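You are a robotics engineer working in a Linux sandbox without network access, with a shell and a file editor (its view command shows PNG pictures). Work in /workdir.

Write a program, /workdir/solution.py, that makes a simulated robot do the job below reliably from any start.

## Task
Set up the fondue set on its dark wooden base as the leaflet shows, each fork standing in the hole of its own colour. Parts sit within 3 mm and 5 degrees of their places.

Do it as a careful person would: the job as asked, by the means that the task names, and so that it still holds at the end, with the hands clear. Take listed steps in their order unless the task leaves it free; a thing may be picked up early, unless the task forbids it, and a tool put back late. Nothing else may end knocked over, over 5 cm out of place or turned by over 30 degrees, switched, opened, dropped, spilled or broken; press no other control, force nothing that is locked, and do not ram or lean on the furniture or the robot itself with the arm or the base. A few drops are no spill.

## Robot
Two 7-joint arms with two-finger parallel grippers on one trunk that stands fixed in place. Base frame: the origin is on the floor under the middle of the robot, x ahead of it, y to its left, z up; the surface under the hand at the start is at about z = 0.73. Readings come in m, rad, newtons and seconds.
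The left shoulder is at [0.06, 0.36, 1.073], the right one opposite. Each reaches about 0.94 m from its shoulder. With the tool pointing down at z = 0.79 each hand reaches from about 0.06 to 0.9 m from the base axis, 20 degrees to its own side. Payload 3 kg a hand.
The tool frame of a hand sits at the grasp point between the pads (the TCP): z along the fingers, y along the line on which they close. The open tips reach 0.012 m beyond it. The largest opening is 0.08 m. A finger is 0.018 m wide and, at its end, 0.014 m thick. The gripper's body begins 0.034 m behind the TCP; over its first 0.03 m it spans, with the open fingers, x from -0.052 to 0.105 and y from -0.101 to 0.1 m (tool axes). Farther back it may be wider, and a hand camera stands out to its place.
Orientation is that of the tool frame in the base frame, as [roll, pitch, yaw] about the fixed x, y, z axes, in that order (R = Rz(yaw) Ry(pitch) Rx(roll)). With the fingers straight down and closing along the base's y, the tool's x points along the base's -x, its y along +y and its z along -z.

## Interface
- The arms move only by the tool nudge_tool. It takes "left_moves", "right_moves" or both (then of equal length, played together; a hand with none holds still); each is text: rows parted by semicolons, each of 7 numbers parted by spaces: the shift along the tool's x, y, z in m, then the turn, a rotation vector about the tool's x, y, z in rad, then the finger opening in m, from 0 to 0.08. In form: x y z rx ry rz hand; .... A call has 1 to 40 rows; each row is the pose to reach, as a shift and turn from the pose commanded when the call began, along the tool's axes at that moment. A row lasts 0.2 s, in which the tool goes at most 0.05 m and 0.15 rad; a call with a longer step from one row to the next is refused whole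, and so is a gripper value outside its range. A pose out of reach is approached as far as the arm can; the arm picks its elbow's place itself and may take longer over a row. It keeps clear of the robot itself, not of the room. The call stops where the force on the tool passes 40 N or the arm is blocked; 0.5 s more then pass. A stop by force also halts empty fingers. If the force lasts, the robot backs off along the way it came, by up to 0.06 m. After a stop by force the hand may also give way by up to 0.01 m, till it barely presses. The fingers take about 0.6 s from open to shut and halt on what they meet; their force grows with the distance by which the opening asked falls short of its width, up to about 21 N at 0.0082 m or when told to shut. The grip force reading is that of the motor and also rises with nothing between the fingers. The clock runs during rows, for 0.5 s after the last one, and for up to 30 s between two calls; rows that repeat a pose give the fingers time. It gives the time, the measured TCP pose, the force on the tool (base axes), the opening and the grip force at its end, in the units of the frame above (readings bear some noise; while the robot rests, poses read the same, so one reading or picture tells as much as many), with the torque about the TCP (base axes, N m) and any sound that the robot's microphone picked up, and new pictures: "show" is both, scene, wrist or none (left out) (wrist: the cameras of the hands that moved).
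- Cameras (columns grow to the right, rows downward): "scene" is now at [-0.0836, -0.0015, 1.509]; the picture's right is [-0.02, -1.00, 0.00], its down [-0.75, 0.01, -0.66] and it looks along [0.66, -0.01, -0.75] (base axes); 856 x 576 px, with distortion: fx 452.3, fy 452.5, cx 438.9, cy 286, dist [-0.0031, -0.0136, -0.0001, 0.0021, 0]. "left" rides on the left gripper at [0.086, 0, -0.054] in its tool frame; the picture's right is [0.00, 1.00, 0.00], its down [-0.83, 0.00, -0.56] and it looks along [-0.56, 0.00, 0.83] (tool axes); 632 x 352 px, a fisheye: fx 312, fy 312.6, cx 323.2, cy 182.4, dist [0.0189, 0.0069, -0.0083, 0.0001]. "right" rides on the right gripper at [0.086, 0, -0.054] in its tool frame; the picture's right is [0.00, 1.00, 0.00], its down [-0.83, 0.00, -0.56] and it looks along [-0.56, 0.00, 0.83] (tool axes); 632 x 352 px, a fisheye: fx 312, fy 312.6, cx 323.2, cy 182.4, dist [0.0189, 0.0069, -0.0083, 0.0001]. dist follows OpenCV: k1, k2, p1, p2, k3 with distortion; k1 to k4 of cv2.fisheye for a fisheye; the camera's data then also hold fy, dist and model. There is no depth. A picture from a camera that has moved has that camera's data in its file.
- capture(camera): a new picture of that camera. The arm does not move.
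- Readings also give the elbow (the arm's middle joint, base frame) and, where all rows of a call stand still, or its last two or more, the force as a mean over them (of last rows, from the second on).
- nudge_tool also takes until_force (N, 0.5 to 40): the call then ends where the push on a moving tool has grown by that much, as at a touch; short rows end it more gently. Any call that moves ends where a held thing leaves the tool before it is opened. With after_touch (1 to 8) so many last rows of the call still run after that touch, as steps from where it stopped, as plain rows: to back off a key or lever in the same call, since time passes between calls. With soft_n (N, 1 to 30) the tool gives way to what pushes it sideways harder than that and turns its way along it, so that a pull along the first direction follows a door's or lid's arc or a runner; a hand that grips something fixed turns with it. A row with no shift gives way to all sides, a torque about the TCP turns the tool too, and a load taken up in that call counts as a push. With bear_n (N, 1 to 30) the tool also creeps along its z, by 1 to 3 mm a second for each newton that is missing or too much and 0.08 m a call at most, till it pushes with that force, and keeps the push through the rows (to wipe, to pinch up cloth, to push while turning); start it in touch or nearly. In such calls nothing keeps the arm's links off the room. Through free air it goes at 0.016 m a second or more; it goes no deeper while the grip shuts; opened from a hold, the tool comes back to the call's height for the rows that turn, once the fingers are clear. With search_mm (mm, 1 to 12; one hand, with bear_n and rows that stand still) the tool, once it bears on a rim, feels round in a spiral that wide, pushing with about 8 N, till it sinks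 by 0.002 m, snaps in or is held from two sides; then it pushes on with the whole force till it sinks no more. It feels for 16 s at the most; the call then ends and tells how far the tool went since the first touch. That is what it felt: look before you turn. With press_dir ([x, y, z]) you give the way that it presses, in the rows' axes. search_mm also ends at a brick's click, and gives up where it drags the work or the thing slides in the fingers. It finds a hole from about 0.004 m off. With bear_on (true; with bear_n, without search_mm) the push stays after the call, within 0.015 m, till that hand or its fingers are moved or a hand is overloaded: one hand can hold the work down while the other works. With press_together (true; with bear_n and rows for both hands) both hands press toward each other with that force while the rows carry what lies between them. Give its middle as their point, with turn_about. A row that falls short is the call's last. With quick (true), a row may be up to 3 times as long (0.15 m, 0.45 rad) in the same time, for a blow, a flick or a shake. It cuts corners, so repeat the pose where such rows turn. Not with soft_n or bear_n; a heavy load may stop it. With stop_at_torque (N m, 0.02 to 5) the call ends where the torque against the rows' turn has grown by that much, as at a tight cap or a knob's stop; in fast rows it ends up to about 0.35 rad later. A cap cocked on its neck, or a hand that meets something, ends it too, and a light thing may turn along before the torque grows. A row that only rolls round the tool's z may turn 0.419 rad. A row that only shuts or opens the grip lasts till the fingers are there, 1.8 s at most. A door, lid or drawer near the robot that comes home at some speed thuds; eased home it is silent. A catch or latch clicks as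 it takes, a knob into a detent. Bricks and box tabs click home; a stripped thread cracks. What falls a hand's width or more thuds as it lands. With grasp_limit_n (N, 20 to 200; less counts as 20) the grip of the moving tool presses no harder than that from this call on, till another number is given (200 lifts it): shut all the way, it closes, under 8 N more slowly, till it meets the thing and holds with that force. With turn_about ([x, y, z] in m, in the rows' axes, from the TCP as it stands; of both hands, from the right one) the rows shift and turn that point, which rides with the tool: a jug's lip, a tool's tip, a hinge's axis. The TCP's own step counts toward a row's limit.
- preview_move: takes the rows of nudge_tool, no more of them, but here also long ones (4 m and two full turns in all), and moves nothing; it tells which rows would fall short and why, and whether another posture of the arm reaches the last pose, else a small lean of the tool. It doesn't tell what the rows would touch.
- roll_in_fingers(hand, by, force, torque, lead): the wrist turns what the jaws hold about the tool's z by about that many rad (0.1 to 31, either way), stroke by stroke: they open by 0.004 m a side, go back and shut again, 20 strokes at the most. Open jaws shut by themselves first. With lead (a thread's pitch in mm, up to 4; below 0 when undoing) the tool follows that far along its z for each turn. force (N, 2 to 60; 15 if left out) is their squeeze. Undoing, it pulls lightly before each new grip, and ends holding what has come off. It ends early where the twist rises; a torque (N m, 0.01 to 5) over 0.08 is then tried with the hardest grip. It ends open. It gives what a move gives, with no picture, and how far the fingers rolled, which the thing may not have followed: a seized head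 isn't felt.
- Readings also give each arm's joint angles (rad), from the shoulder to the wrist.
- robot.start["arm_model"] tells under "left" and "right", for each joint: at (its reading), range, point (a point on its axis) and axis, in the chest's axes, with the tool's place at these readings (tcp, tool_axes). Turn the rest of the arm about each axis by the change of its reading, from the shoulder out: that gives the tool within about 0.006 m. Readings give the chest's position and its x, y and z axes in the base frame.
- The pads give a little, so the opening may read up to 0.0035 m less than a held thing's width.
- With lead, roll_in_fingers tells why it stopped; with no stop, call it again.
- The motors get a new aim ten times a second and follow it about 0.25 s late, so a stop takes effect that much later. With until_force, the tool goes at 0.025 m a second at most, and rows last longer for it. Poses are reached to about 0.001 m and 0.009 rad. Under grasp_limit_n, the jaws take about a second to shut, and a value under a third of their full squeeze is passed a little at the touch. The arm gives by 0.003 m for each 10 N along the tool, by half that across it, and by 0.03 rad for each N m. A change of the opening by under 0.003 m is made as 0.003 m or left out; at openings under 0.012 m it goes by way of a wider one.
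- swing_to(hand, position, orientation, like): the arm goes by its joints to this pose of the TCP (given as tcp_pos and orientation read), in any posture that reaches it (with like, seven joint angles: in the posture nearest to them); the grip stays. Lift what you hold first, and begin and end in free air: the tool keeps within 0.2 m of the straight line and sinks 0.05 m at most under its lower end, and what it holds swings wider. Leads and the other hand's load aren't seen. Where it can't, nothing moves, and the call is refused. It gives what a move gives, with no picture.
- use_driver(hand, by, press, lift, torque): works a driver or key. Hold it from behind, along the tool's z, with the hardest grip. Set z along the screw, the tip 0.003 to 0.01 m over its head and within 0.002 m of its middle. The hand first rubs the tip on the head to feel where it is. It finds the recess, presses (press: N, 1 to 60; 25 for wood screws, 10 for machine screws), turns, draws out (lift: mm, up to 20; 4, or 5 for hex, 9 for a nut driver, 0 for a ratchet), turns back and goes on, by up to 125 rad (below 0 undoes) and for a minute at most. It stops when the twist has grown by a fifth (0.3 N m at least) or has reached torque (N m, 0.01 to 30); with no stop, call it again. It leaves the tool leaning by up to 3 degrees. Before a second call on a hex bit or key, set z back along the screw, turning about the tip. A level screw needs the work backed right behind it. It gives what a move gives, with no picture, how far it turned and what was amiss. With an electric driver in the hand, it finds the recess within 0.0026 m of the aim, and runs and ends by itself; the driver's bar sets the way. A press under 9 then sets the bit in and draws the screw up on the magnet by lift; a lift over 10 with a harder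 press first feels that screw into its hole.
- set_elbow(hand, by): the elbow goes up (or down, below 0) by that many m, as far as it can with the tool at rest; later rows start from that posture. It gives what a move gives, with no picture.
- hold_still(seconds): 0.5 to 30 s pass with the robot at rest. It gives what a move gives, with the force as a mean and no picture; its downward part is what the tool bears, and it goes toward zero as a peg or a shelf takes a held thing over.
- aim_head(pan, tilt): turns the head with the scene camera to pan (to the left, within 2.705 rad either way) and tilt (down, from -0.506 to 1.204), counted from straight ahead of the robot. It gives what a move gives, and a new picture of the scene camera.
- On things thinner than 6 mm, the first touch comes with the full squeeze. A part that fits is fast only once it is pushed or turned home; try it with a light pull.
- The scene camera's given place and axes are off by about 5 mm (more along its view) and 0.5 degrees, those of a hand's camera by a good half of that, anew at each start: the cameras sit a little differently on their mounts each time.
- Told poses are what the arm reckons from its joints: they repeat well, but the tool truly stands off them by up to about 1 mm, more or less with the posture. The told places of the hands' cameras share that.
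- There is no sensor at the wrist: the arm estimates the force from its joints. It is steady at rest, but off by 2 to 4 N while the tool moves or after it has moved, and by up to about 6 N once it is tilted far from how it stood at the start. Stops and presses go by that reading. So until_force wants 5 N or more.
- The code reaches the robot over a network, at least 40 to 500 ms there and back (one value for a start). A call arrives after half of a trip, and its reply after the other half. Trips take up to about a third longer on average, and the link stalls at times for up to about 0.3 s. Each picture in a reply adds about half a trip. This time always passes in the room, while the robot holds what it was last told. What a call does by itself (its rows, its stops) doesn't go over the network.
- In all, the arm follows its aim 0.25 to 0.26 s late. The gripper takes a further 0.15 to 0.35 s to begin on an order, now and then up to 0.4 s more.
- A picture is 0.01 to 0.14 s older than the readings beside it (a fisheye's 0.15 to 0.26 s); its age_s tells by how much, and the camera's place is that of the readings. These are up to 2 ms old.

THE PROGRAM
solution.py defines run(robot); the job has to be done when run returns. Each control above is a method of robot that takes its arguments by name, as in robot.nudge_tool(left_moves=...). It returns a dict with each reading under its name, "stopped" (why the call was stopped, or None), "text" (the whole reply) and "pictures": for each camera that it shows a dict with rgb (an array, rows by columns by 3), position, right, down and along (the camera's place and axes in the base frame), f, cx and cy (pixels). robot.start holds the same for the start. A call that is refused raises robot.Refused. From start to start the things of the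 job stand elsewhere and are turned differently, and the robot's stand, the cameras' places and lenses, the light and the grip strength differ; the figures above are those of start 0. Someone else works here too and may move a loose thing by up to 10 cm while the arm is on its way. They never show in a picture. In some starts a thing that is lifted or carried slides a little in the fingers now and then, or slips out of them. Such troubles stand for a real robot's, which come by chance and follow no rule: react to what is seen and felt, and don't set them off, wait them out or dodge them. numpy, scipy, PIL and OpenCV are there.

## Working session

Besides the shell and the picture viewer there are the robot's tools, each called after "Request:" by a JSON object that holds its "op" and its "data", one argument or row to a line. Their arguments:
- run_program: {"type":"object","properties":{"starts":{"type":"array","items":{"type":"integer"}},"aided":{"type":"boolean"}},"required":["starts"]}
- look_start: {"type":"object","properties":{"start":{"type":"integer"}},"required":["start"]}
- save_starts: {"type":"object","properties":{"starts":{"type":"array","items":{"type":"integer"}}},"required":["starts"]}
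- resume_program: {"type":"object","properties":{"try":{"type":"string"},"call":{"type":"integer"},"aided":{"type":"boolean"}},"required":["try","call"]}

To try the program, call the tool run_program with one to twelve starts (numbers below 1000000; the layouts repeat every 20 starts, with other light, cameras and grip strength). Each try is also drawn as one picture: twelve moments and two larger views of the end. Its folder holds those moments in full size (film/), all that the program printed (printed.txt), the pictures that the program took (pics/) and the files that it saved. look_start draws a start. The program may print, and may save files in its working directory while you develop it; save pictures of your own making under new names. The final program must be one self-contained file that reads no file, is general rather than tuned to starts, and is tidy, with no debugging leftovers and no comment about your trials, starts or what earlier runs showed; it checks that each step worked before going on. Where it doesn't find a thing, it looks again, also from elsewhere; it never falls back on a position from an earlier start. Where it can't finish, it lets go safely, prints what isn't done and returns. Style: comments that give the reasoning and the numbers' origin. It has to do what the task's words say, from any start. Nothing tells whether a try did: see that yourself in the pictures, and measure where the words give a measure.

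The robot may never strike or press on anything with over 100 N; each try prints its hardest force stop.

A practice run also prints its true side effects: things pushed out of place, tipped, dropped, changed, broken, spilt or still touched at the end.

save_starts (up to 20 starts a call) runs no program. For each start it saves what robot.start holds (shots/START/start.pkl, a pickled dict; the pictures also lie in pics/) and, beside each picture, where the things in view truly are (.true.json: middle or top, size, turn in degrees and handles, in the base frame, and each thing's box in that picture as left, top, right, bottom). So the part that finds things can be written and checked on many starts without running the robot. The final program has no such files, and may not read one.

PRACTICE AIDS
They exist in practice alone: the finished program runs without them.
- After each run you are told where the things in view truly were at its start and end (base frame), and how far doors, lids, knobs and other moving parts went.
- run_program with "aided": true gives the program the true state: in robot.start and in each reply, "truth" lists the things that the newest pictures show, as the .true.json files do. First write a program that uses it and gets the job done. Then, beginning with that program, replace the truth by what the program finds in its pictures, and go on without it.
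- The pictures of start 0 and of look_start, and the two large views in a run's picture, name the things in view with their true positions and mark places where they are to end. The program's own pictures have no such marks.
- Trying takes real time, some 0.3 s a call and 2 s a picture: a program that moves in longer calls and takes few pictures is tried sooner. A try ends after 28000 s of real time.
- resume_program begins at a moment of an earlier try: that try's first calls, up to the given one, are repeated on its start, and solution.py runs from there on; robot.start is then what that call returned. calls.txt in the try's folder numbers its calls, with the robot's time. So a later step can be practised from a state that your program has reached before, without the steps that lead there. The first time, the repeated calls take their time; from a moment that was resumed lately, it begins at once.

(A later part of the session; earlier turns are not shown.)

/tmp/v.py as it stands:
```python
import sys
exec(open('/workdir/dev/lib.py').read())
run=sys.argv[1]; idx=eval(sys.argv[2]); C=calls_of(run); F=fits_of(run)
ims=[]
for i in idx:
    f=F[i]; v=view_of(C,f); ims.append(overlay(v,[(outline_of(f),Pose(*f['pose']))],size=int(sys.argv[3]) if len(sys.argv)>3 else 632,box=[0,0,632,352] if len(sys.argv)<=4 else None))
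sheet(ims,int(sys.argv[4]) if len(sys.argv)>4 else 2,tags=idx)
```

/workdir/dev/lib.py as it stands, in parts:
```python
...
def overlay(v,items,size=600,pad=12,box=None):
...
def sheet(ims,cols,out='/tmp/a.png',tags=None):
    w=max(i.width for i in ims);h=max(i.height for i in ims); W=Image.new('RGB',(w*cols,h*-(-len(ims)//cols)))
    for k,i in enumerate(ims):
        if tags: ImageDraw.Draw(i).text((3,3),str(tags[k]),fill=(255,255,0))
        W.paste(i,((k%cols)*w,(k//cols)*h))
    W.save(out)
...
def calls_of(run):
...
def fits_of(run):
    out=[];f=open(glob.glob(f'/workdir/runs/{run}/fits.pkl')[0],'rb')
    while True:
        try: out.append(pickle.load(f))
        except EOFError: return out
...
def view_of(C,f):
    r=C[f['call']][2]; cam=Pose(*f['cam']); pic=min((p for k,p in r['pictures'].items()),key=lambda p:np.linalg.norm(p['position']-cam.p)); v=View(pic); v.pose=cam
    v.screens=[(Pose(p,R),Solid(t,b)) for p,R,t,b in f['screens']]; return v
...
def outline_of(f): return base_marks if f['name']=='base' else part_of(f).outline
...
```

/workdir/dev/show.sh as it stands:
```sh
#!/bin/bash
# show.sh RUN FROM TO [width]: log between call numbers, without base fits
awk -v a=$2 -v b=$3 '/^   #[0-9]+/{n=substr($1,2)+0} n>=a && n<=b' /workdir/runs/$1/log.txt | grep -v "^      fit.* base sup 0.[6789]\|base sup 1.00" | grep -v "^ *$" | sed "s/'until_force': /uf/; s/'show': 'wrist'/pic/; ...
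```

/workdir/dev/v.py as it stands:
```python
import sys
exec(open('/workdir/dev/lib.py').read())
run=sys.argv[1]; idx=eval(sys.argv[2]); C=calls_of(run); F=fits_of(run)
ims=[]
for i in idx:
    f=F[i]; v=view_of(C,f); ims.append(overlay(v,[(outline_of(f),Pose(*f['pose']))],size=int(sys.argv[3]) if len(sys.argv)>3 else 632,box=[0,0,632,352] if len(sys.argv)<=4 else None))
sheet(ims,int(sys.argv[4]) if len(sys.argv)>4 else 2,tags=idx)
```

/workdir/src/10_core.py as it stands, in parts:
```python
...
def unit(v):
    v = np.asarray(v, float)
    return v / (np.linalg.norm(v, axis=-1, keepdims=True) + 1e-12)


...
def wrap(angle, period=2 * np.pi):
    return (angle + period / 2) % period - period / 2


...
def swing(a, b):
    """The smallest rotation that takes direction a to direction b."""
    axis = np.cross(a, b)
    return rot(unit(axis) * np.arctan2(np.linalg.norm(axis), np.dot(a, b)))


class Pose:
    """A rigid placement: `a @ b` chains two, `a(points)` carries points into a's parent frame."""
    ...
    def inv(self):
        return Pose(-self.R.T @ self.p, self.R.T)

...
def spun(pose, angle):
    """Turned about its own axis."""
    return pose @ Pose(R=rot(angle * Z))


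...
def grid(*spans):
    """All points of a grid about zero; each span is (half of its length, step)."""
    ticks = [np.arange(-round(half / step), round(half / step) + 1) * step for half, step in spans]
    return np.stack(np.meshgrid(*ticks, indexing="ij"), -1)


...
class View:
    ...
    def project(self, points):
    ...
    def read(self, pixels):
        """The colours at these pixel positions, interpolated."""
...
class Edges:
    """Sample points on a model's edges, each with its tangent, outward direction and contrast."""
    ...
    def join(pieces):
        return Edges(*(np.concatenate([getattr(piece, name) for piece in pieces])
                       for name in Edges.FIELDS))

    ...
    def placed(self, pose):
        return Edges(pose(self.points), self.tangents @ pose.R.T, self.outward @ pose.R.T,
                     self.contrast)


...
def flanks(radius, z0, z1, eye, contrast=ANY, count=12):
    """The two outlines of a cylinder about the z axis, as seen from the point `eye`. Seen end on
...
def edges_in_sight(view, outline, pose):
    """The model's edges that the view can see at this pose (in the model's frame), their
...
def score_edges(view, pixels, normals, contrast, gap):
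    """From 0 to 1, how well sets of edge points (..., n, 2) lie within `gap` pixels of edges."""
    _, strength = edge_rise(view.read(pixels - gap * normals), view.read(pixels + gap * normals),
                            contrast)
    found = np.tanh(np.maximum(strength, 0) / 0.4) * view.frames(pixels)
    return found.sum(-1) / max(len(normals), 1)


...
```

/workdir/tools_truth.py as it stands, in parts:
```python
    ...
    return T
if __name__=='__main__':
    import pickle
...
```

```bash
cd /workdir; dev/show.sh 017_start19 19 62 185
```

```text
 #19 t657 R rows 3 {} -> p [385.6 1.1 982.4] F [-1.7 -2.6 -1. ] w 0.0 e4/0 
PRACTICE DROP
 #20 t658 R rows 3 {} -> p [385.6 1.1 982.3] F [-1.6 -2.6 -1. ] w 17.9 e4/0 
 #21 t661 R rows 10 {pic} -> p [ 385.9 1.2 1052.7] F [-0.9 0.1 -0.2] w 17.9 e12/0 
 fit[12] fork sup 0.92 view 1.00 p [361.2 22.7 731.1] d [-28.3 21.9 -0.1] tilt 0.5 yaw 90.0 marks 0.97/34 | vs truth [ 0.6 -0.8 1.1] tilt 0.0 yaw 90.0
 fit[13] fork sup 0.92 view 1.00 p [361.2 22.7 731.1] d [ 0.3 -0.2 -0.1] tilt 0.5 yaw 90.0 loose marks 0.97/34 | vs truth [ 0.6 -0.8 1.1] tilt 0.0 yaw 90.0
fork: practice drop
REVIEW 
 #22 t667 R rows 17 {pic} -> p [ 646.2 -249.1 1040.9] F [-0.6 -0.7 0. ] w 17.9 e3/0 
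 fit[15] fork sup 0.97 view 0.73 p [ 727.1 -226.7 749.9] d [-0.9 -0.2 -0.1] tilt 0.1 yaw 90.1 marks 1.00/38 | vs truth [0. 0.5 0.9] tilt 0.0 yaw 90.0
CARRY fork
 plan fork right score 0.88 merit 0.94 lean 8 grip [ 0. 0. 175.] target [-127. -0. 10.]
 #23 t672 R rows 19 {pic} -> p [360.5 24.8 976.4] F [-0.4 -2.1 0. ] w 17.9 e0/0 
 fit[16] fork sup 0.85 view 1.00 p [361.7 23.3 731.2] d [0.5 0.7 0.1] tilt 0.5 yaw 90.0 marks 0.86/38 | vs truth [ 1. -0.4 1.2] tilt 0.0 yaw 90.0
 fit[17] fork sup 0.85 view 1.00 p [361.8 23.3 731.3] d [ 0.4 -0.2 0.1] tilt 0.5 yaw 90.0 loose marks 0.89/38 | vs truth [ 1. -0.4 1.3] tilt 0.0 yaw 90.0
 plan fork right score 0.90 merit 1.04 lean 8 grip [ 0. 0. 175.] target [-127. -0. 10.]
 GRASP fork right score 0.90 merit 1.04 lean 8 grip [ 0. 0. 175.] target [-127. -0. 10.]
 #24 t678 R rows 18 {uf8} -> p [359.7 23.3 906.1] F [-2.5 -0.1 1.1] w 17.9 e12/0 
 #25 t680 R rows 3 {} -> p [359.6 23.3 906.2] F [-2.5 -0.2 1.3] w 2.7 e12/0 
 #26 t683 R rows 11 {pic} -> p [360.4 23.7 971.4] F [-1.1 0.1 -1.2] w 2.7 e1/0 
 fit[18] fork sup 0.88 view 0.99 p [364. 23.2 796.4] d [ 1. -0.3 0. ] tilt 1.3 yaw 90.1 held tcp [ -0.6 -0.5 174.9] best 0.88 [0. 0. 0.] marks 0.91/51 | vs truth [ 0.9 -0.3 1.4] tilt 1.
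INSERT fork
 #27 t688 R rows 19 {pic} -> p [ 678.1 -226.8 989.3] F [-1. -1.1 -1.7] w 2.7 e2/0 
 fit[19] fork sup 0.82 view 0.99 p [ 678.1 -235.4 814.5] d [ 0. -8.8 0.2] tilt 2.9 yaw 90.7 held tcp [ 0. -0.4 174.9] best 0.82 [0. 0. 0.] marks 0.99/51 | vs truth [ 1.2 -4.6 1.4] tilt 
 #28 t691 R rows 9 {uf8, pic} -> p [ 677.7 -226.3 968.4] F [-0.8 -2.1 -0.3] w 2.7 e1/0 
 fit[21] fork sup 0.72 view 0.99 p [ 677.7 -226.2 793.4] d [ 0. -0. 0.] tilt 0.0 yaw 90.3 kept tcp [ 0. -0.4 174.9] best 0.75 [-1.4 9.5 0.3] marks 1.00/51 | vs truth [ 0.6 -4.2 1.4] til
 #29 t693 R rows 4 {uf8, pic} -> p [ 677.5 -226.2 963.7] F [-1.9 -0.4 0.1] w 2.7 e2/0 
 fit[23] fork sup 0.70 view 0.99 p [ 677.6 -226.1 788.6] d [-0. -0. 0.] tilt 0.0 yaw 90.3 kept tcp [ 0. -0.4 174.9] best 0.76 [-0.2 7.9 0.2] marks 1.00/51 | vs truth [ 0.6 -4.2 0.6] til
 #30 t696 R rows 32 {uf6} -> p [ 678. -226.3 960.2] F [-1.8 -1.7 -0.2] w 2.7 TOUCH e2/0 
 #31 t698 R rows 8 {pic} -> p [ 677.8 -226.2 990.3] F [-1.1 -1.3 -1.4] w 2.7 e1/0 
 fit[25] fork sup 0.74 view 0.99 p [ 677.9 -226.3 814.5] d [0. 0. 0.] tilt 0.0 yaw 90.3 kept tcp [ 0. -0.4 175.8] best 0.74 [0.1 6.1 2.6] marks 1.00/51 | vs truth [ 0.9 -4.3 0.5] tilt 3
 #32 t702 R rows 10 {uf8, pic} -> p [ 677.7 -226.6 969.1] F [-1. 0. 0.2] w 2.7 e2/0 
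 fit[27] fork sup 0.71 view 0.99 p [ 678. -226.3 793.5] d [0. 0. 0.] tilt 0.0 yaw 90.3 kept tcp [ 0. -0.4 175.8] best 0.80 [-0.3 9.9 0.3] marks 1.00/51 | vs truth [ 1. -4.4 0.5] tilt 3.
 #33 t704 R rows 4 {uf8, pic} -> p [ 677.6 -226.9 964.1] F [-1. 0. -0.5] w 2.7 e2/0 
 fit[29] fork sup 0.69 view 0.99 p [ 677.9 -226.6 788.2] d [ 0. -0. 0.] tilt 0.0 yaw 90.3 kept tcp [ 0. -0.4 175.8] best 0.78 [-0.3 0.2 -6.6] marks 0.98/51 | vs truth [ 0.9 -4.7 0.2] ti
 #34 t707 R rows 32 {uf6} -> p [ 678. -226.7 959.9] F [-1.3 -1.1 -0.3] w 2.7 TOUCH e1/0 
 #35 t709 R rows 8 {pic} -> p [ 677.1 -226.1 989.6] F [-0.9 0.5 -2.2] w 2.7 e1/0 
 fit[31] fork sup 0.76 view 0.99 p [ 677.5 -226. 814.4] d [0. 0. 0.] tilt 0.0 yaw 90.3 kept tcp [ 0. -0.4 175.3] best 0.77 [0. 7.1 0.2] marks 1.00/51 | vs truth [ 0.4 -4.1 0.4] tilt 3.0
 #36 t712 R rows 9 {uf8, pic} -> p [ 678. -226.8 968.9] F [-1.5 -0.7 0.9] w 2.7 e1/0 
 fit[33] fork sup 0.69 view 0.99 p [ 677.8 -227.1 793.6] d [0. 0. 0.] tilt 0.0 yaw 90.3 kept tcp [ 0. -0.4 175.3] best 0.77 [-0.3 -1. -7.3] marks 1.00/51 | vs truth [ 0.7 -4.1 0.6] tilt
 #37 t715 R rows 4 {uf8, pic} -> p [ 677.8 -226.4 963.6] F [-0.4 -0.7 0.1] w 2.7 e2/0 
 fit[35] fork sup 0.70 view 0.99 p [ 677.5 -226.6 788.2] d [0. 0. 0.] tilt 0.0 yaw 90.3 kept tcp [ 0. -0.4 175.3] best 0.78 [-0.3 0. -6.5] marks 0.96/51 | vs truth [ 0.5 -4.6 0.2] tilt 
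 #38 t717 R rows 32 {uf6} -> p [ 677.9 -226.5 960. ] F [-0.7 -0.8 -0.3] w 2.7 TOUCH e1/0 
 #39 t735 R rows 5 {'bear_n': 10, 'search_mm': 4} -> p [ 678.9 -226.7 959. ] F [-1.1 -0.2 7.3] w 2.7 e0/0 clock: 734.6 | left_tcp_pos: [0.4211, 0.6209, 1.1177] | left_orientation: [-3.1
 #40 t735 R rows 1 {} -> p [ 678.6 -226.9 958.9] F [-0.6 0.3 4.4] w 2.7 e0/0 
 #41 t738 R rows 8 {pic} -> p [ 677.8 -227.5 985.9] F [-0.4 -1.3 -1.2] w 2.7 e0/0 
PUT_BACK 
INSERT fork
 #42 t742 R rows 19 {pic} -> p [362.4 24.9 971.1] F [-1. -1.4 0.4] w 2.7 e0/0 
 fit[37] fork sup 0.87 view 0.99 p [362.9 32.4 796.8] d [0.1 8.4 0.2] tilt 2.2 yaw 89.1 held tcp [ -0.8 -0.5 174.4] best 0.87 [-0. 0. 0.] marks 0.91/51 | vs truth [ 0.5 -0.2 0.7] tilt 2
 #43 t746 R rows 10 {uf8, pic} -> p [360.7 21.9 949.8] F [-2.3 -0.4 -1. ] w 2.7 e3/0 
 fit[39] fork sup 0.86 view 0.99 p [362.3 22.9 775.3] d [0. 0. 0.] tilt 0.6 yaw 90.2 kept tcp [ -0.8 -0.5 174.4] best 0.91 [-0. -0.3 0.9] marks 0.94/51 | vs truth [ 0.3 -0.2 0.3] tilt 0
 #44 t748 R rows 4 {uf8, pic} -> p [360.6 22.5 944.4] F [-1.3 0.6 1.2] w 2.7 e5/0 
 fit[41] fork sup 0.89 view 0.99 p [362.2 23.6 769.8] d [ 0. -0. 0.] tilt 0.6 yaw 90.2 kept tcp [ -0.8 -0.5 174.4] best 0.94 [ 0.1 -0.3 0.7] marks 0.98/51 | vs truth [ 0.3 -0.5 0.8] til
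 #45 t755 R rows 32 {uf6} -> p [361.3 23.2 905.2] F [-2.1 -0.5 0. ] w 2.7 TOUCH e14/0 
 #46 t756 R rows 1 {} -> p [361.1 23. 905.9] F [-1.8 0.2 0. ] w 2.7 e13/0 
 #47 t758 R rows 3 {} -> p [360.7 22.9 905.8] F [-1.3 -0.4 -0.2] w 17.5 e13/0 
 #48 t760 R rows 9 {pic} -> p [360.2 22.6 975.8] F [-1.2 -0.5 -0.4] w 17.5 e0/0 
 fit[43] fork sup 0.90 view 1.00 p [361.7 24. 730.6] d [-0.1 -0.3 0. ] tilt 0.4 yaw 90.0 marks 0.90/38 | vs truth [1. 1. 0.6] tilt 0.0 yaw 90.0
 fit[44] fork sup 0.92 view 1.00 p [361.8 23.9 730.6] d [ 0.4 -0. 0. ] tilt 0.5 yaw 90.0 loose marks 0.91/38 | vs truth [1. 0.9 0.6] tilt 0.0 yaw 90.0
fork: the fork does not go in
REVIEW 
 #49 t766 R rows 19 {pic} -> p [ 645.5 -248.2 1042.1] F [-2.6 0.4 -1.2] w 17.5 e0/0 
 fit[46] fork sup 0.99 view 0.73 p [ 727.5 -226.5 749.4] d [-0.9 -0.3 -0. ] tilt 0.2 yaw 90.0 marks 0.99/38 | vs truth [0.5 0.8 0.4] tilt 0.0 yaw 90.0
CARRY fork
 plan fork right score 0.85 merit 0.91 lean 8 grip [ -0. 0. 175.] target [-127. 0. 10.]
 #50 t771 R rows 19 {pic} -> p [359.2 23.2 977.4] F [-0.7 -0.9 0.4] w 17.5 e0/0 
 fit[47] fork sup 0.85 view 1.00 p [361.5 24. 730.5] d [-0.1 0.9 -0. ] tilt 0.4 yaw 90.0 marks 0.88/38 | vs truth [1. 0.8 0.5] tilt 0.0 yaw 90.0
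 fit[48] fork sup 0.86 view 1.00 p [361.5 24. 730.5] d [ 0.3 0.1 -0. ] tilt 0.4 yaw 90.0 loose marks 0.88/38 | vs truth [1. 0.8 0.5] tilt 0.0 yaw 90.0
 plan fork right score 0.90 merit 0.96 lean 15 grip [ 0. 0. 175.] target [-127. 0. 10.]
 GRASP fork right score 0.90 merit 0.96 lean 15 grip [ 0. 0. 175.] target [-127. 0. 10.]
 #51 t778 R rows 25 {uf8} -> p [360.6 23.7 905.8] F [-0.8 -0.6 -0.9] w 17.5 e21/-1 
 #52 t780 R rows 3 {} -> p [360.6 23.7 905.9] F [-0.7 -0.6 -0.7] w 2.7 e21/-1 
 #53 t783 R rows 11 {pic} -> p [360.2 23. 970.8] F [-0.2 -2.5 -0.3] w 2.7 e7/0 
 fit[49] fork sup 0.86 view 0.99 p [362.9 23.2 795.5] d [ 1.1 -0.2 0. ] tilt 0.9 yaw 90.1 held tcp [ 0.8 -0.5 175.4] best 0.85 [0. 0. 0.] marks 0.94/47 | vs truth [ 0.5 -0.3 0.5] tilt 0
INSERT fork
 #54 t788 R rows 19 {pic} -> p [ 677.7 -226. 988.2] F [-0.5 -0.6 -0.5] w 2.7 e7/0 
 fit[50] fork sup 0.75 view 0.99 p [ 678.2 -226.5 812.8] d [-0. -0.1 -0. ] tilt 0.2 yaw 90.5 held tcp [ 0.3 -0.5 175.4] best 0.78 [ 0.1 -6. -6. ] marks 0.91/47 | vs truth [0.9 0.7 0.8] 
 #55 t791 R rows 9 {uf8, pic} -> p [ 677.6 -226. 968.9] F [ 0.8 -2. -0.2] w 2.7 e6/0 
 fit[52] fork sup 0.73 view 0.99 p [ 677.9 -226.4 793.4] d [-0. 0. 0.] tilt 0.1 yaw 90.5 kept tcp [ 0.3 -0.5 175.4] best 0.75 [ 0.3 -3.7 2.5] marks 0.89/47 | vs truth [0.7 0.7 0.4] tilt
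 #56 t793 R rows 4 {uf8, pic} -> p [ 677.7 -225.6 963.5] F [-0.2 -2.6 -0.7] w 2.7 e7/0 
 fit[54] fork sup 0.74 view 0.99 p [ 678.1 -226.2 788.1] d [0. 0. 0.] tilt 0.1 yaw 90.5 kept tcp [ 0.3 -0.5 175.4] best 0.70 [ 0.3 -2.6 1.7] marks 0.89/47 | vs truth [0.9 0.9 0.1] tilt 
 #57 t800 R rows 32 {uf6} -> p [ 677.8 -225.1 924.9] F [ 0. -1.7 1.5] w 2.7 TOUCH e3/0 
 #58 t801 R rows 1 {} -> p [ 677.1 -225.4 925.7] F [ 1.5 -1.6 -0.5] w 2.7 e3/0 
 #59 t803 R rows 3 {} -> p [ 677.1 -225.4 925.7] F [ 0.7 -1.5 -0.4] w 17.5 e3/0 
 #60 t806 R rows 10 {pic} -> p [ 677. -225.4 996. ] F [-2.3 -0.2 -1.4] w 17.5 e4/0 
 fit[57] fork sup 0.69 view 0.72 p [ 677.5 -225.8 749.6] d [-0.3 0.3 0. ] tilt 0.2 yaw 90.0 marks 0.66/36 | vs truth [0.3 0.4 0.6] tilt 0.0 yaw 90.0
 => fork off [0.5 0.5 0. ] tilt 0.2 yaw 0.1 misfit 0.24
CARRY fork
 plan fork left score 1.00 merit 0.79 lean 37 grip [ -0. 0. 175.] target [-127. 50. 10.]
 #61 t808 L rows 3 {} -> p [ 421.4 620.8 1117.6] F [0.9 0.7 1.8] w 18.3 e2/0 
 #62 t813 R rows 20 {} -> p [ 421. -619.1 1120.5] F [ 0.7 -2.1 0.3] w 17.5 e38/-2 
```

```bash
cd /workdir; dev/show.sh 017_start19 85 112 185
```

```text
 #85 t898 L rows 3 {} -> p [682.4 39.9 989.6] F [-2.2 2.6 -0.5] w 0.0 e63/-10 
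PRACTICE DROP
 #86 t899 L rows 3 {} -> p [682.4 39.9 989.6] F [-2.2 2.4 -0.6] w 17.9 e63/-10 
 #87 t902 L rows 10 {pic} -> p [ 682. 39.9 1059.7] F [ 1.9 -0.2 -1.8] w 17.9 e54/-9 
 fit[71] fork sup 0.29 view 1.00 p [669.5 39.5 784.7] d [-1.5 -0.1 -0. ] tilt 0.2 yaw 90.0 marks 0.10/36 NOSHOW | vs truth [107.5 -64.9 116.7] tilt 77.0 yaw 71.0
 find fork False 10s
fork: practice drop
REVIEW 
 #88 t918 L rows 26 {} -> p [ 421.6 620.1 1121.7] F [-1. -0.6 -0.7] w 17.9 e3/0 
 #89 t923 R rows 19 {pic} -> p [ 604.2 -266.9 1039.9] F [-1.5 -1.6 0.7] w 17.5 e0/0 
 fit[73] fork sup 0.91 view 0.72 p [ 678.5 -226.6 749.7] d [ 0.6 0.4 -0. ] tilt 0.7 yaw 90.3 marks 0.86/38 | vs truth [ 0.2 -0.7 0.7] tilt 0.0 yaw 90.0
 fit[75] fork sup 1.00 view 0.54 p [ 726.7 -227.6 749.6] d [-1.2 -0.7 -0.2] tilt 0.3 yaw 90.1 marks 1.00/20 | vs truth [-0.9 -0.6 0.6] tilt 0.0 yaw 90.0
 fit[77] fork sup 0.93 view 0.72 p [ 628.1 -227.3 749.7] d [ 0.2 -0.2 -0. ] tilt 0.3 yaw -89.9 marks 0.91/36 | vs truth [ 0.6 -0.2 0.7] tilt 0.0 yaw -91.0
CARRY fork
SEEK fork
 #90 t927 R rows 13 {pic} -> p [ 612.9 -3.3 1031.4] F [-1.6 -0.9 0.8] w 17.5 e15/-1 
 find fork True 9s
 fit[78] fork sup 0.93 view 0.82 p [643.1 50.4 751.5] d [-0. -0. -0.] tilt 80.8 yaw -63.5 FOUND marks 0.94/36 | vs truth [ 1.2 -0.8 1.9] tilt 77.0 yaw 71.0
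 #91 t940 R rows 16 {pic} -> p [524.5 141.4 919.8] F [-3.3 -1.5 1.4] w 17.5 e7/0 
 fit[79] fork sup 0.81 view 1.00 p [643.8 55.7 749.6] d [ 0.8 5.3 -1.4] tilt 78.9 yaw -121.7 marks 0.93/46 | vs truth [0.5 1.2 3.2] tilt 77.0 yaw 71.0
 fit[80] fork sup 0.86 view 1.00 p [643.7 56.1 749.7] d [-0.1 0.1 -1.2] tilt 79.2 yaw -61.0 loose marks 0.98/46 | vs truth [-0. 1.1 2.9] tilt 77.0 yaw 71.0
 plan fork right score 1.00 merit 0.89 lean 4 SIDE grip [ 9. 5. 55.] target [ 32. 158. 252.]
 #92 t948 R rows 24 {} -> p [579.1 97.4 861.7] F [-0.7 -0.1 1.3] w 17.5 e59/-8 
 #93 t950 R rows 9 {pic} -> p [599.2 82.8 840. ] F [-2. -0.4 0.6] w 17.5 e79/-15 
 fit[81] fork sup 0.85 view 0.97 p [642.9 55.1 743.6] d [ 1.1 -2. -1.3] tilt 78.3 yaw -121.4 marks 0.78/40 | vs truth [-0.1 0.8 -1.7] tilt 77.0 yaw 71.0
 fit[82] fork sup 0.97 view 0.88 p [643.5 54.8 749.1] d [-2.4 1.3 -2. ] tilt 82.5 yaw -31.5 loose marks 0.95/27 | vs truth [-0.5 1. -3.2] tilt 77.0 yaw 71.0
 plan fork right score 1.00 merit 0.99 lean 7 SIDE grip [10. 0. 55.] target [ 32. 158. 252.]
 GRASP fork right score 1.00 merit 0.99 lean 7 SIDE grip [10. 0. 55.] target [ 32. 158. 252.]
 #94 t957 R rows 22 {uf8} -> p [596.9 82.5 762.2] F [-1.2 -2.2 -0.8] w 17.5 e72/-14 
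 #95 t959 R rows 3 {} -> p [596.9 82.5 762.4] F [-1.1 -2.1 -0.7] w 9.7 e73/-14 
 #96 t962 R rows 11 {pic} -> p [597.4 82.4 828. ] F [-2.5 1.2 -1.5] w 9.7 e73/-13 
 fit[83] fork sup 0.84 view 0.46 p [644.3 54.1 814.1] d [-0.5 -0.5 -0.3] tilt 81.2 yaw -31.3 held tcp [ 5.1 -0.1 55.5] best 0.89 [ 0. 0. -0.] marks 0.00/0 | vs truth [ 0.5 0.1 -1.1] til
HAND_OVER 
 #97 t965 R rows 14 {pic} -> p [ 519.7 -32.4 1034.1] F [-2.1 0. -0.6] w 9.7 e1/0 
 fit[84] fork sup 0.68 view 0.42 p [520. -68.1 991.1] d [ 0. -0. 0.2] tilt 43.9 yaw -90.0 held tcp [ 4.2 -0.3 55.4] best 0.74 [ 0. -0. -0.] marks 0.00/0 | vs truth [ 0.3 0.2 -0.1] tilt 
 #98 t972 L rows 25 {pic} -> p [ 523.7 77.5 1174.5] F [2.2 2.6 0.5] w 17.9 e13/0 
 fit[85] fork sup 0.71 view 1.00 p [520. -69.4 992.2] d [ 0. -1.3 1.1] tilt 44.4 yaw 0.2 loose marks 0.91/24 | vs truth [-0.3 0.5 0.5] tilt 41.0 yaw 37.0
 #99 t976 L rows 16 {pic} -> p [ 519.9 77.4 1177.1] F [ 1.8 -0.2 1. ] w 17.9 e24/-1 
 fit[86] fork sup 0.70 view 0.69 p [520.5 -64.5 988.4] d [ 0.5 4.8 -3.8] tilt 40.6 yaw 150.3 loose marks 0.89/44 | vs truth [-0.6 -0.5 1.1] tilt 41.0 yaw 37.0
 #100 t979 L rows 7 {pic} -> p [ 518.4 72.3 1182.5] F [ 0.2 0.5 -0.7] w 17.9 e23/0 
 fit[87] fork sup 0.75 view 0.69 p [519.8 -65.5 989.7] d [-0.7 -0.9 1.3] tilt 41.5 yaw 150.2 loose marks 0.85/42 | vs truth [-0.9 0.8 1.4] tilt 41.0 yaw 37.0
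 GRASP fork left score 1.00 merit 1.01 lean 41 grip [ 0. -0. 175.] target [127. -50. 10.]
 #101 t985 L rows 19 {uf8} -> p [ 518.9 50.4 1120.6] F [-0.4 1.2 1.3] w 17.9 e15/0 
 #102 t986 L rows 3 {} -> p [ 519. 50.5 1120.6] F [0. 1.3 1.5] w 8.6 e15/0 
 #103 t988 R rows 3 {} -> p [ 519.4 -33.5 1034.2] F [-2.6 -1.4 0.9] w 17.5 e1/0 
 #104 t990 R rows 7 {} -> p [ 519.5 -66.6 1095.5] F [-1.8 0.2 0.1] w 17.5 e41/-3 
 #105 t993 L rows 11 {pic} -> p [ 518.4 50.6 1185.7] F [0. 0.2 0.7] w 8.6 e21/-1 
 fit[88] fork sup 0.87 view 1.00 p [ 518.7 -64.6 1054.3] d [-0.4 0.6 -0.5] tilt 41.4 yaw 60.3 held tcp [ 0. -1.1 174.9] best 0.88 [ 0.2 -0.5 -0.4] marks 0.94/52 | vs truth [-1.2 1.6 1. 
INSERT fork
 #106 t998 R rows 23 {} -> p [ 418.9 -619.2 1122.7] F [-1.8 0.4 -0.9] w 17.5 e75/-7 
 #107 t1002 L rows 14 {pic} -> p [728.7 27.6 989.3] F [-0.6 1.1 0.1] w 8.6 e22/-2 
 fit[89] fork sup 0.90 view 1.00 p [727.4 27.4 815. ] d [-0.5 -0.3 0. ] tilt 0.1 yaw 90.3 held tcp [ 0. -1.1 174.9] best 0.90 [ 0.1 -0. -0.3] marks 0.95/52 | vs truth [-1.7 -0.6 2. ] ti
 #108 t1005 L rows 9 {uf8, pic} -> p [728.8 26.5 968.6] F [ 1.4 -0.1 1.7] w 8.6 e22/-1 
 fit[91] fork sup 0.90 view 1.00 p [727.5 26.2 794.3] d [-0. -0. -0.] tilt 0.0 yaw 90.3 kept tcp [ 0. -1.1 174.9] best 0.90 [ 0.2 -0.2 -0.4] marks 0.94/52 | vs truth [-1.6 -0.7 2.3] til
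 #109 t1007 L rows 4 {uf8, pic} -> p [729. 26.5 964.2] F [ 0.8 1.1 -1.4] w 8.6 e23/-1 
 fit[93] fork sup 0.86 view 1.00 p [727.5 26.2 789.5] d [-0. -0. -0.] tilt 0.1 yaw 90.3 kept tcp [ 0. -1.1 174.9] best 0.88 [ 0.7 -0.3 -0.6] marks 0.92/52 | vs truth [-1.6 -0.7 1.5] til
 #110 t1014 L rows 32 {uf6} -> p [728.7 27. 925.1] F [-0.7 0.8 0.4] w 8.6 TOUCH e25/-1 
 #111 t1015 L rows 1 {} -> p [728.6 27.1 926.4] F [-0.3 1.7 0.4] w 8.6 e25/-2 
 #112 t1017 L rows 3 {} -> p [728.5 27.1 926.5] F [-0.3 1.4 0.6] w 18.3 e25/-2 
```

```bash
cd /workdir; dev/show.sh 017_start19 113 114 200; grep -n "fit\[\(88\|89\|19\)\]" runs/017_start19/log.txt | cut -c1-260; python dev/v.py 017_start19 "[18,19,21,50,88,89]" 420 3
```

```text
 #113 t1019 L rows 9 {pic} -> p [728.3 27.1 996.3] F [ 0.9 -1.2 1.1] w 18.3 e21/-2 
 fit[96] fork sup 0.73 view 0.73 p [727.4 26.6 750.2] d [ 0.3 0.3 -0. ] tilt 0.3 yaw 89.9 marks 0.84/44 | vs truth [ 0. -0.5 1.2] tilt 0.0 yaw 77.0
 => fork off [ 0.2 0.1 -0. ] tilt 0.3 yaw -0.0 misfit 0.08
CARRY fork
 plan fork left score 0.67 merit 0.85 lean 0 grip [ -0. 0. 175.] target [127. 0. 10.]
 #114 t1023 L rows 13 {pic} -> p [525.7 210.3 985.2] F [0. 1.9 0.4] w 18.3 e3/0 
 fit[97] fork sup 0.95 view 0.75 p [524.5 210.5 740.1] d [-0.9 -0.1 -0.1] tilt 0.1 yaw 89.9 marks 1.00/44 | vs truth [-0.6 -0.3 1.1] tilt 0.0 yaw 90.0
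 plan fork left score 0.67 merit 0.87 lean 0 grip [ 0. 0. 175.] target [127. 0. 10.]
 GRASP fork left score 0.67 merit 0.87 lean 0 grip [ 0. 0. 175.] target [127. 0. 10.]
66:      fit[19] fork sup 0.82 view 0.99 p [ 678.1 -235.4  814.5] d [ 0.  -8.8  0.2] tilt 2.9 yaw 90.7 held tcp [  0.   -0.4 174.9] best 0.82 [0. 0. 0.] marks 0.99/51 | vs truth [ 1.2 -4.6  1.4] tilt 1.0 yaw 90.0
247:      fit[88] fork sup 0.87 view 1.00 p [ 518.7  -64.6 1054.3] d [-0.4  0.6 -0.5] tilt 41.4 yaw 60.3 held tcp [  0.   -1.1 174.9] best 0.88 [ 0.2 -0.5 -0.4] marks 0.94/52 | vs truth [-1.2  1.6  1. ] tilt 41.0 yaw 38.0
251:      fit[89] fork sup 0.90 view 1.00 p [727.4  27.4 815. ] d [-0.5 -0.3  0. ] tilt 0.1 yaw 90.3 held tcp [  0.   -1.1 174.9] best 0.90 [ 0.1 -0.  -0.3] marks 0.95/52 | vs truth [-1.7 -0.6  2. ] tilt 1.0 yaw 76.0
```

View /tmp/a.png

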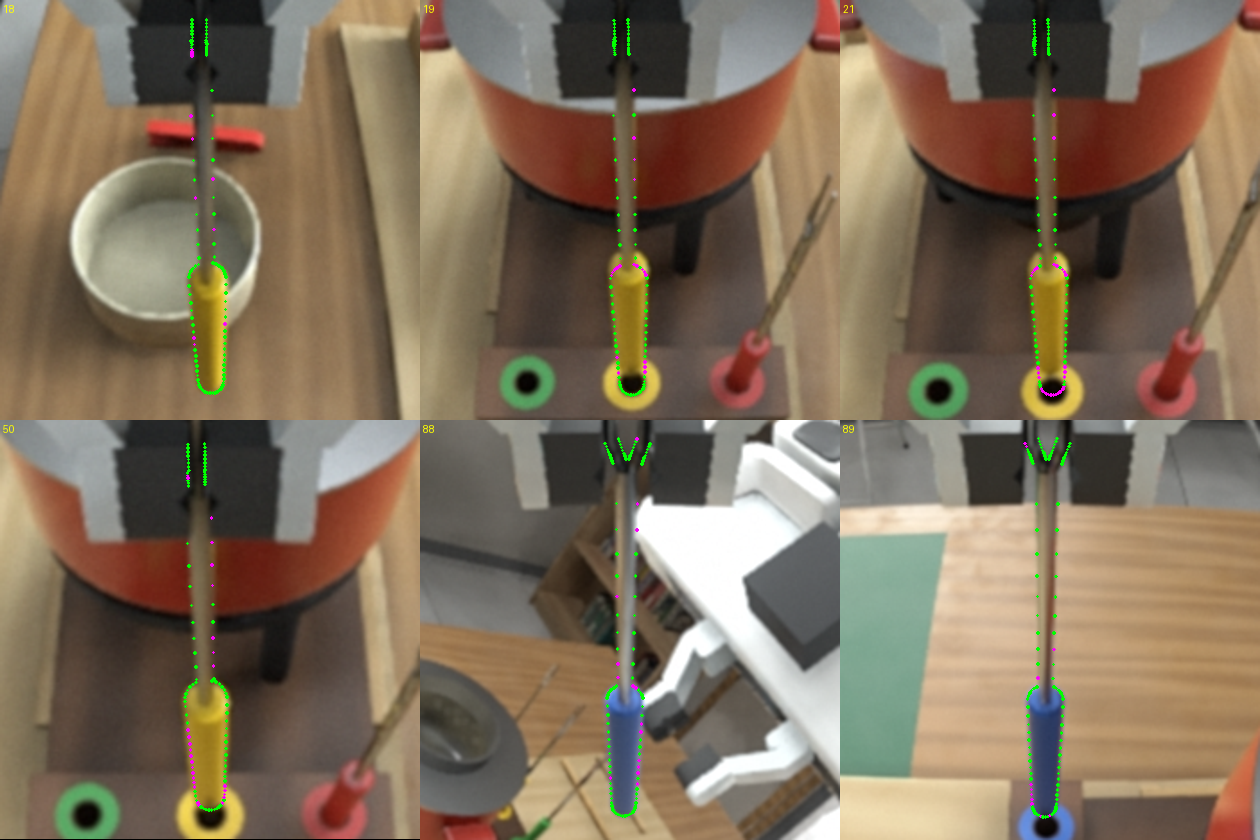

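```bash
cd /workdir; cat > /tmp/h.py <<'E'
exec(open('/workdir/dev/lib.py').read())
C=calls_of('017_start19'); F=fits_of('017_start19')
ims=[];tags=[]
for i in eval(sys.argv[1]):
    f=F[i]; v=view_of(C,f); pose=Pose(*f['pose']); c=v.project(pose(.178*Z)); h=int(312*.024/np.linalg.norm(pose(.178*Z)-v.pose.p))
    box=[int(c[0]-h),int(c[1]-h),int(c[0]-h)+2*h,int(c[1]-h)+2*h]
    ims.append(overlay(v,[(outline_of(f),pose)] if len(sys.argv)>2 else [],size=320,box=box)); tags.append(i)
sheet(ims,4,tags=tags)
E
python /tmp/h.py "[0,13,17,43,57,85,86,87,96,97,80,82]"
```

```text
(no output)
```

View /tmp/a.png

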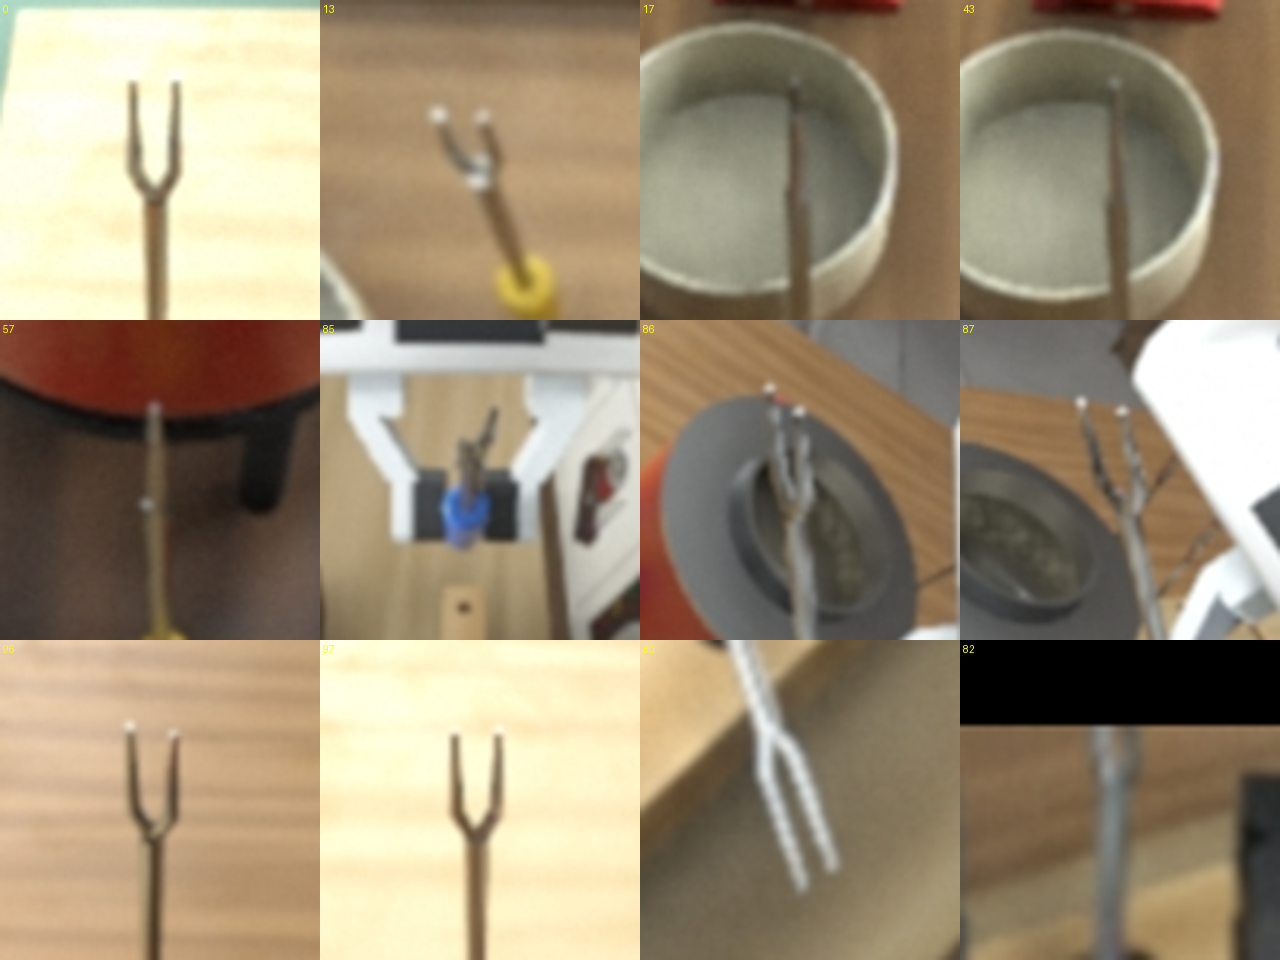

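```bash
cd /workdir; cat > /tmp/h2.py <<'E'
exec(open('/workdir/dev/lib.py').read())
C=calls_of('017_start19'); F=fits_of('017_start19')
def head(eye,P):
    zb,zk,xk,xt,rb,rk,rt,zt=P
    out=[]
    for s in (1,-1):
        for a,b,r,n in (((0,0,zb),(s*xk,0,zk),rb,6),((s*xk,0,zk),(s*xt,0,zt),(rk+rt)/2,10)):
            a,b=np.array(a),np.array(b); L=np.linalg.norm(b-a); pose=Pose(a,swing(Z,unit(b-a)))
            out.append(flanks(r,L*(.45 if n==6 else .1),L*.92,pose.inv()(eye),count=n).placed(pose))
        tip=np.array([s*xt,0,zt]); t=unit(np.cross(Z,eye-tip)); up=unit(np.cross(eye-tip,t))
        out.append(Edges([tip+rt*up]*W,t,up))
    return Edges.join(out)
W=5
def scores(v,pose,P,turns,gap=1.2):
    S=[];sh=grid((3,.5),(4,.5)).reshape(-1,1,2)
    for t in turns:
        q=spun(pose,t); e,n,_=edges_in_sight(v,lambda eye:head(eye,P),q)
        S.append(score_edges(v,v.project(q(e.points))+sh,n,e.contrast,gap).max() if len(n) else 0)
    return np.array(S)
P0=np.array([.165,.174,.003,.003,.0012,.0012,.0006,.194])
if __name__=='__main__':
  T=np.radians(np.arange(-90,90,3))
  for i,f in enumerate(F):
    if f['name']!='fork' or f['support']<.55: continue
    v=view_of(C,f); pose=Pose(*f['pose']); d=np.linalg.norm(pose(.18*Z)-v.pose.p); eye=pose.inv()(v.pose.p)
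    S=scores(v,pose,P0,T); k=np.argmax(S); far=np.abs(wrap(T-T[k],np.pi))>np.radians(10)
    print(i,'call',f['call'],'dist %d az %d el %d'%(d*1e3,np.degrees(np.arctan2(eye[1],eye[0])),np.degrees(np.arctan2(eye[2]-.18,np.hypot(*eye[:2])))),'best %d %.2f'%(np.degrees(T[k]),S[k]),'at0 %.2f'%S[30],'other %.2f'%S[far].max())
E
python /tmp/h2.py
```

```text
0 call 2 dist 140 az 90 el 48 best 0 0.82 at0 0.82 other 0.82
1 call 5 dist 100 az 91 el 14 best -14 0.69 at0 0.68 other 0.68
2 call 6 dist 100 az 90 el 14 best -39 0.64 at0 0.60 other 0.63
4 call 7 dist 100 az 90 el 14 best -36 0.63 at0 0.62 other 0.62
6 call 8 dist 100 az 90 el 14 best -33 0.63 at0 0.62 other 0.62
9 call 12 dist 136 az 91 el 44 best 0 0.66 at0 0.66 other 0.66
10 call 13 dist 147 az 91 el 53 best 18 0.78 at0 0.76 other 0.77
11 call 16 dist 101 az 91 el 29 best 9 0.88 at0 0.88 other 0.88
12 call 21 dist 206 az 112 el 71 best -6 0.64 at0 0.63 other 0.62
13 call 21 dist 206 az 112 el 71 best -6 0.64 at0 0.63 other 0.62
15 call 22 dist 238 az 105 el 43 best -9 0.66 at0 0.66 other 0.65
16 call 23 dist 152 az -177 el 58 best 0 0.63 at0 0.63 other 0.55
17 call 23 dist 152 az -177 el 58 best 0 0.63 at0 0.63 other 0.55
18 call 26 dist 100 az -178 el 36 best 0 0.71 at0 0.71 other 0.68
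19 call 27 dist 100 az -178 el 33 best 0 0.65 at0 0.65 other 0.65
21 call 28 dist 100 az -178 el 33 best 3 0.66 at0 0.66 other 0.62
23 call 29 dist 100 az -178 el 33 best 3 0.66 at0 0.65 other 0.61
25 call 31 dist 100 az -178 el 34 best 3 0.71 at0 0.70 other 0.65
27 call 32 dist 100 az -178 el 34 best 0 0.66 at0 0.66 other 0.61
29 call 33 dist 100 az -178 el 34 best 3 0.66 at0 0.66 other 0.60
31 call 35 dist 100 az -178 el 34 best 0 0.70 at0 0.70 other 0.66
33 call 36 dist 100 az -178 el 34 best 3 0.66 at0 0.66 other 0.63
35 call 37 dist 100 az -178 el 34 best 3 0.66 at0 0.66 other 0.62
37 call 42 dist 100 az -178 el 36 best 3 0.70 at0 0.69 other 0.69
39 call 43 dist 100 az -178 el 36 best -87 0.72 at0 0.69 other 0.72
41 call 44 dist 100 az -178 el 36 best 3 0.72 at0 0.72 other 0.69
43 call 48 dist 153 az -177 el 57 best 3 0.51 at0 0.50 other 0.45
44 call 48 dist 153 az -177 el 57 best 3 0.51 at0 0.50 other 0.45
46 call 49 dist 239 az 105 el 43 best -72 0.63 at0 0.61 other 0.61
47 call 50 dist 154 az -178 el 58 best 0 0.51 at0 0.51 other 0.43
48 call 50 dist 154 az -178 el 58 best 0 0.51 at0 0.51 other 0.43
49 call 53 dist 99 az -177 el 45 best 3 0.69 at0 0.67 other 0.67
50 call 54 dist 99 az -178 el 45 best 0 0.72 at0 0.72 other 0.66
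52 call 55 dist 99 az -178 el 45 best 3 0.67 at0 0.67 other 0.65
54 call 56 dist 99 az -178 el 45 best 3 0.67 at0 0.67 other 0.64
57 call 60 dist 158 az -177 el 63 best 3 0.72 at0 0.72 other 0.69
58 call 63 dist 162 az 87 el 77 best -12 0.75 at0 0.74 other 0.74
59 call 66 dist 93 az 86 el 69 best 9 0.83 at0 0.81 other 0.81
60 call 68 dist 93 az 86 el 69 best -3 0.75 at0 0.75 other 0.72
62 call 69 dist 93 az 86 el 69 best -3 0.75 at0 0.75 other 0.72
64 call 70 dist 93 az 86 el 69 best -3 0.75 at0 0.74 other 0.71
67 call 74 dist 162 az 89 el 78 best 3 0.62 at0 0.62 other 0.61
68 call 77 dist 144 az 90 el 48 best -18 0.80 at0 0.78 other 0.79
69 call 79 dist 143 az 89 el 53 best -3 0.85 at0 0.85 other 0.85
70 call 82 dist 95 az 89 el 30 best 24 0.92 at0 0.92 other 0.92
73 call 89 dist 236 az 120 el 44 best 0 0.68 at0 0.68 other 0.66
75 call 89 dist 269 az 113 el 37 best 48 0.94 at0 0.90 other 0.93
77 call 89 dist 209 az -48 el 51 best -18 0.85 at0 0.78 other 0.83
78 call 90 dist 365 az 6 el -14 best 6 0.52 at0 0.51 other 0.50
79 call 91 dist 200 az 100 el 27 best 45 0.85 at0 0.76 other 0.82
80 call 91 dist 200 az 40 el 26 best -14 0.85 at0 0.77 other 0.82
81 call 93 dist 241 az 91 el -48 best -90 0.60 at0 0.47 other 0.57
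82 call 93 dist 246 az 1 el -51 best 0 0.59 at0 0.59 other 0.56
83 call 96 dist 210 az 0 el -67 best -90 0.00 at0 0.00 other 0.00
84 call 97 dist 209 az 0 el -66 best -90 0.00 at0 0.00 other 0.00
85 call 98 dist 147 az 66 el 85 best -29 0.65 at0 0.58 other 0.65
86 call 99 dist 137 az 37 el 52 best 75 0.68 at0 0.61 other 0.63
87 call 100 dist 132 az 15 el 55 best 75 0.61 at0 0.46 other 0.57
88 call 105 dist 95 az 89 el 29 best 3 0.73 at0 0.73 other 0.73
89 call 107 dist 95 az 89 el 29 best 21 0.77 at0 0.76 other 0.77
91 call 108 dist 95 az 89 el 29 best 29 0.79 at0 0.78 other 0.79
93 call 109 dist 95 az 89 el 29 best 21 0.79 at0 0.78 other 0.78
96 call 113 dist 145 az 89 el 55 best -21 0.77 at0 0.75 other 0.76
97 call 114 dist 144 az 89 el 54 best 0 0.87 at0 0.87 other 0.86
98 call 117 dist 95 az 89 el 30 best 6 0.93 at0 0.92 other 0.90
99 call 118 dist 95 az 89 el 30 best 0 0.81 at0 0.81 other 0.79
101 call 119 dist 95 az 89 el 30 best -24 0.87 at0 0.86 other 0.86
103 call 120 dist 95 az 89 el 30 best 24 0.86 at0 0.84 other 0.85
106 call 124 dist 147 az 89 el 55 best -90 0.73 at0 0.59 other 0.71
107 call 125 dist 144 az 89 el 54 best 14 0.81 at0 0.80 other 0.81
108 call 128 dist 95 az 89 el 30 best -18 0.91 at0 0.89 other 0.90
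110 call 133 dist 205 az 112 el 69 best 0 0.71 at0 0.71 other 0.67
112 call 134 dist 234 az 59 el 44 best 33 0.38 at0 0.36 other 0.36
114 call 134 dist 387 az 15 el 25 best 14 0.37 at0 0.35 other 0.36
116 call 134 dist 206 az 48 el 52 best -42 0.37 at0 0.31 other 0.36
118 call 134 dist 402 az 22 el 24 best -90 0.33 at0 0.30 other 0.33
120 call 134 dist 378 az -172 el 25 best 9 0.37 at0 0.35 other 0.34
122 call 136 dist 238 az 120 el 43 best -6 0.59 at0 0.59 other 0.59
124 call 136 dist 271 az 113 el 37 best -57 0.86 at0 0.00 other 0.85
126 call 136 dist 210 az -48 el 51 best -27 0.85 at0 0.74 other 0.83
127 call 137 dist 147 az -179 el 54 best 0 0.80 at0 0.80 other 0.63
128 call 137 dist 147 az -179 el 54 best 0 0.80 at0 0.80 other 0.63
129 call 140 dist 105 az -178 el 34 best 0 0.67 at0 0.67 other 0.64
130 call 141 dist 105 az -178 el 34 best 0 0.70 at0 0.70 other 0.68
132 call 142 dist 105 az -178 el 34 best 0 0.69 at0 0.69 other 0.67
134 call 143 dist 105 az -178 el 34 best 0 0.68 at0 0.68 other 0.64
136 call 144 dist 105 az -178 el 34 best 3 0.71 at0 0.71 other 0.67
138 call 146 dist 104 az -178 el 30 best 84 0.76 at0 0.71 other 0.74
140 call 147 dist 104 az -178 el 30 best 84 0.74 at0 0.69 other 0.71
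142 call 148 dist 104 az -178 el 30 best 84 0.73 at0 0.70 other 0.72
144 call 149 dist 104 az -178 el 30 best 84 0.72 at0 0.71 other 0.71
146 call 150 dist 104 az -178 el 30 best 84 0.77 at0 0.71 other 0.73
149 call 154 dist 150 az -177 el 53 best 3 0.87 at0 0.87 other 0.76
```

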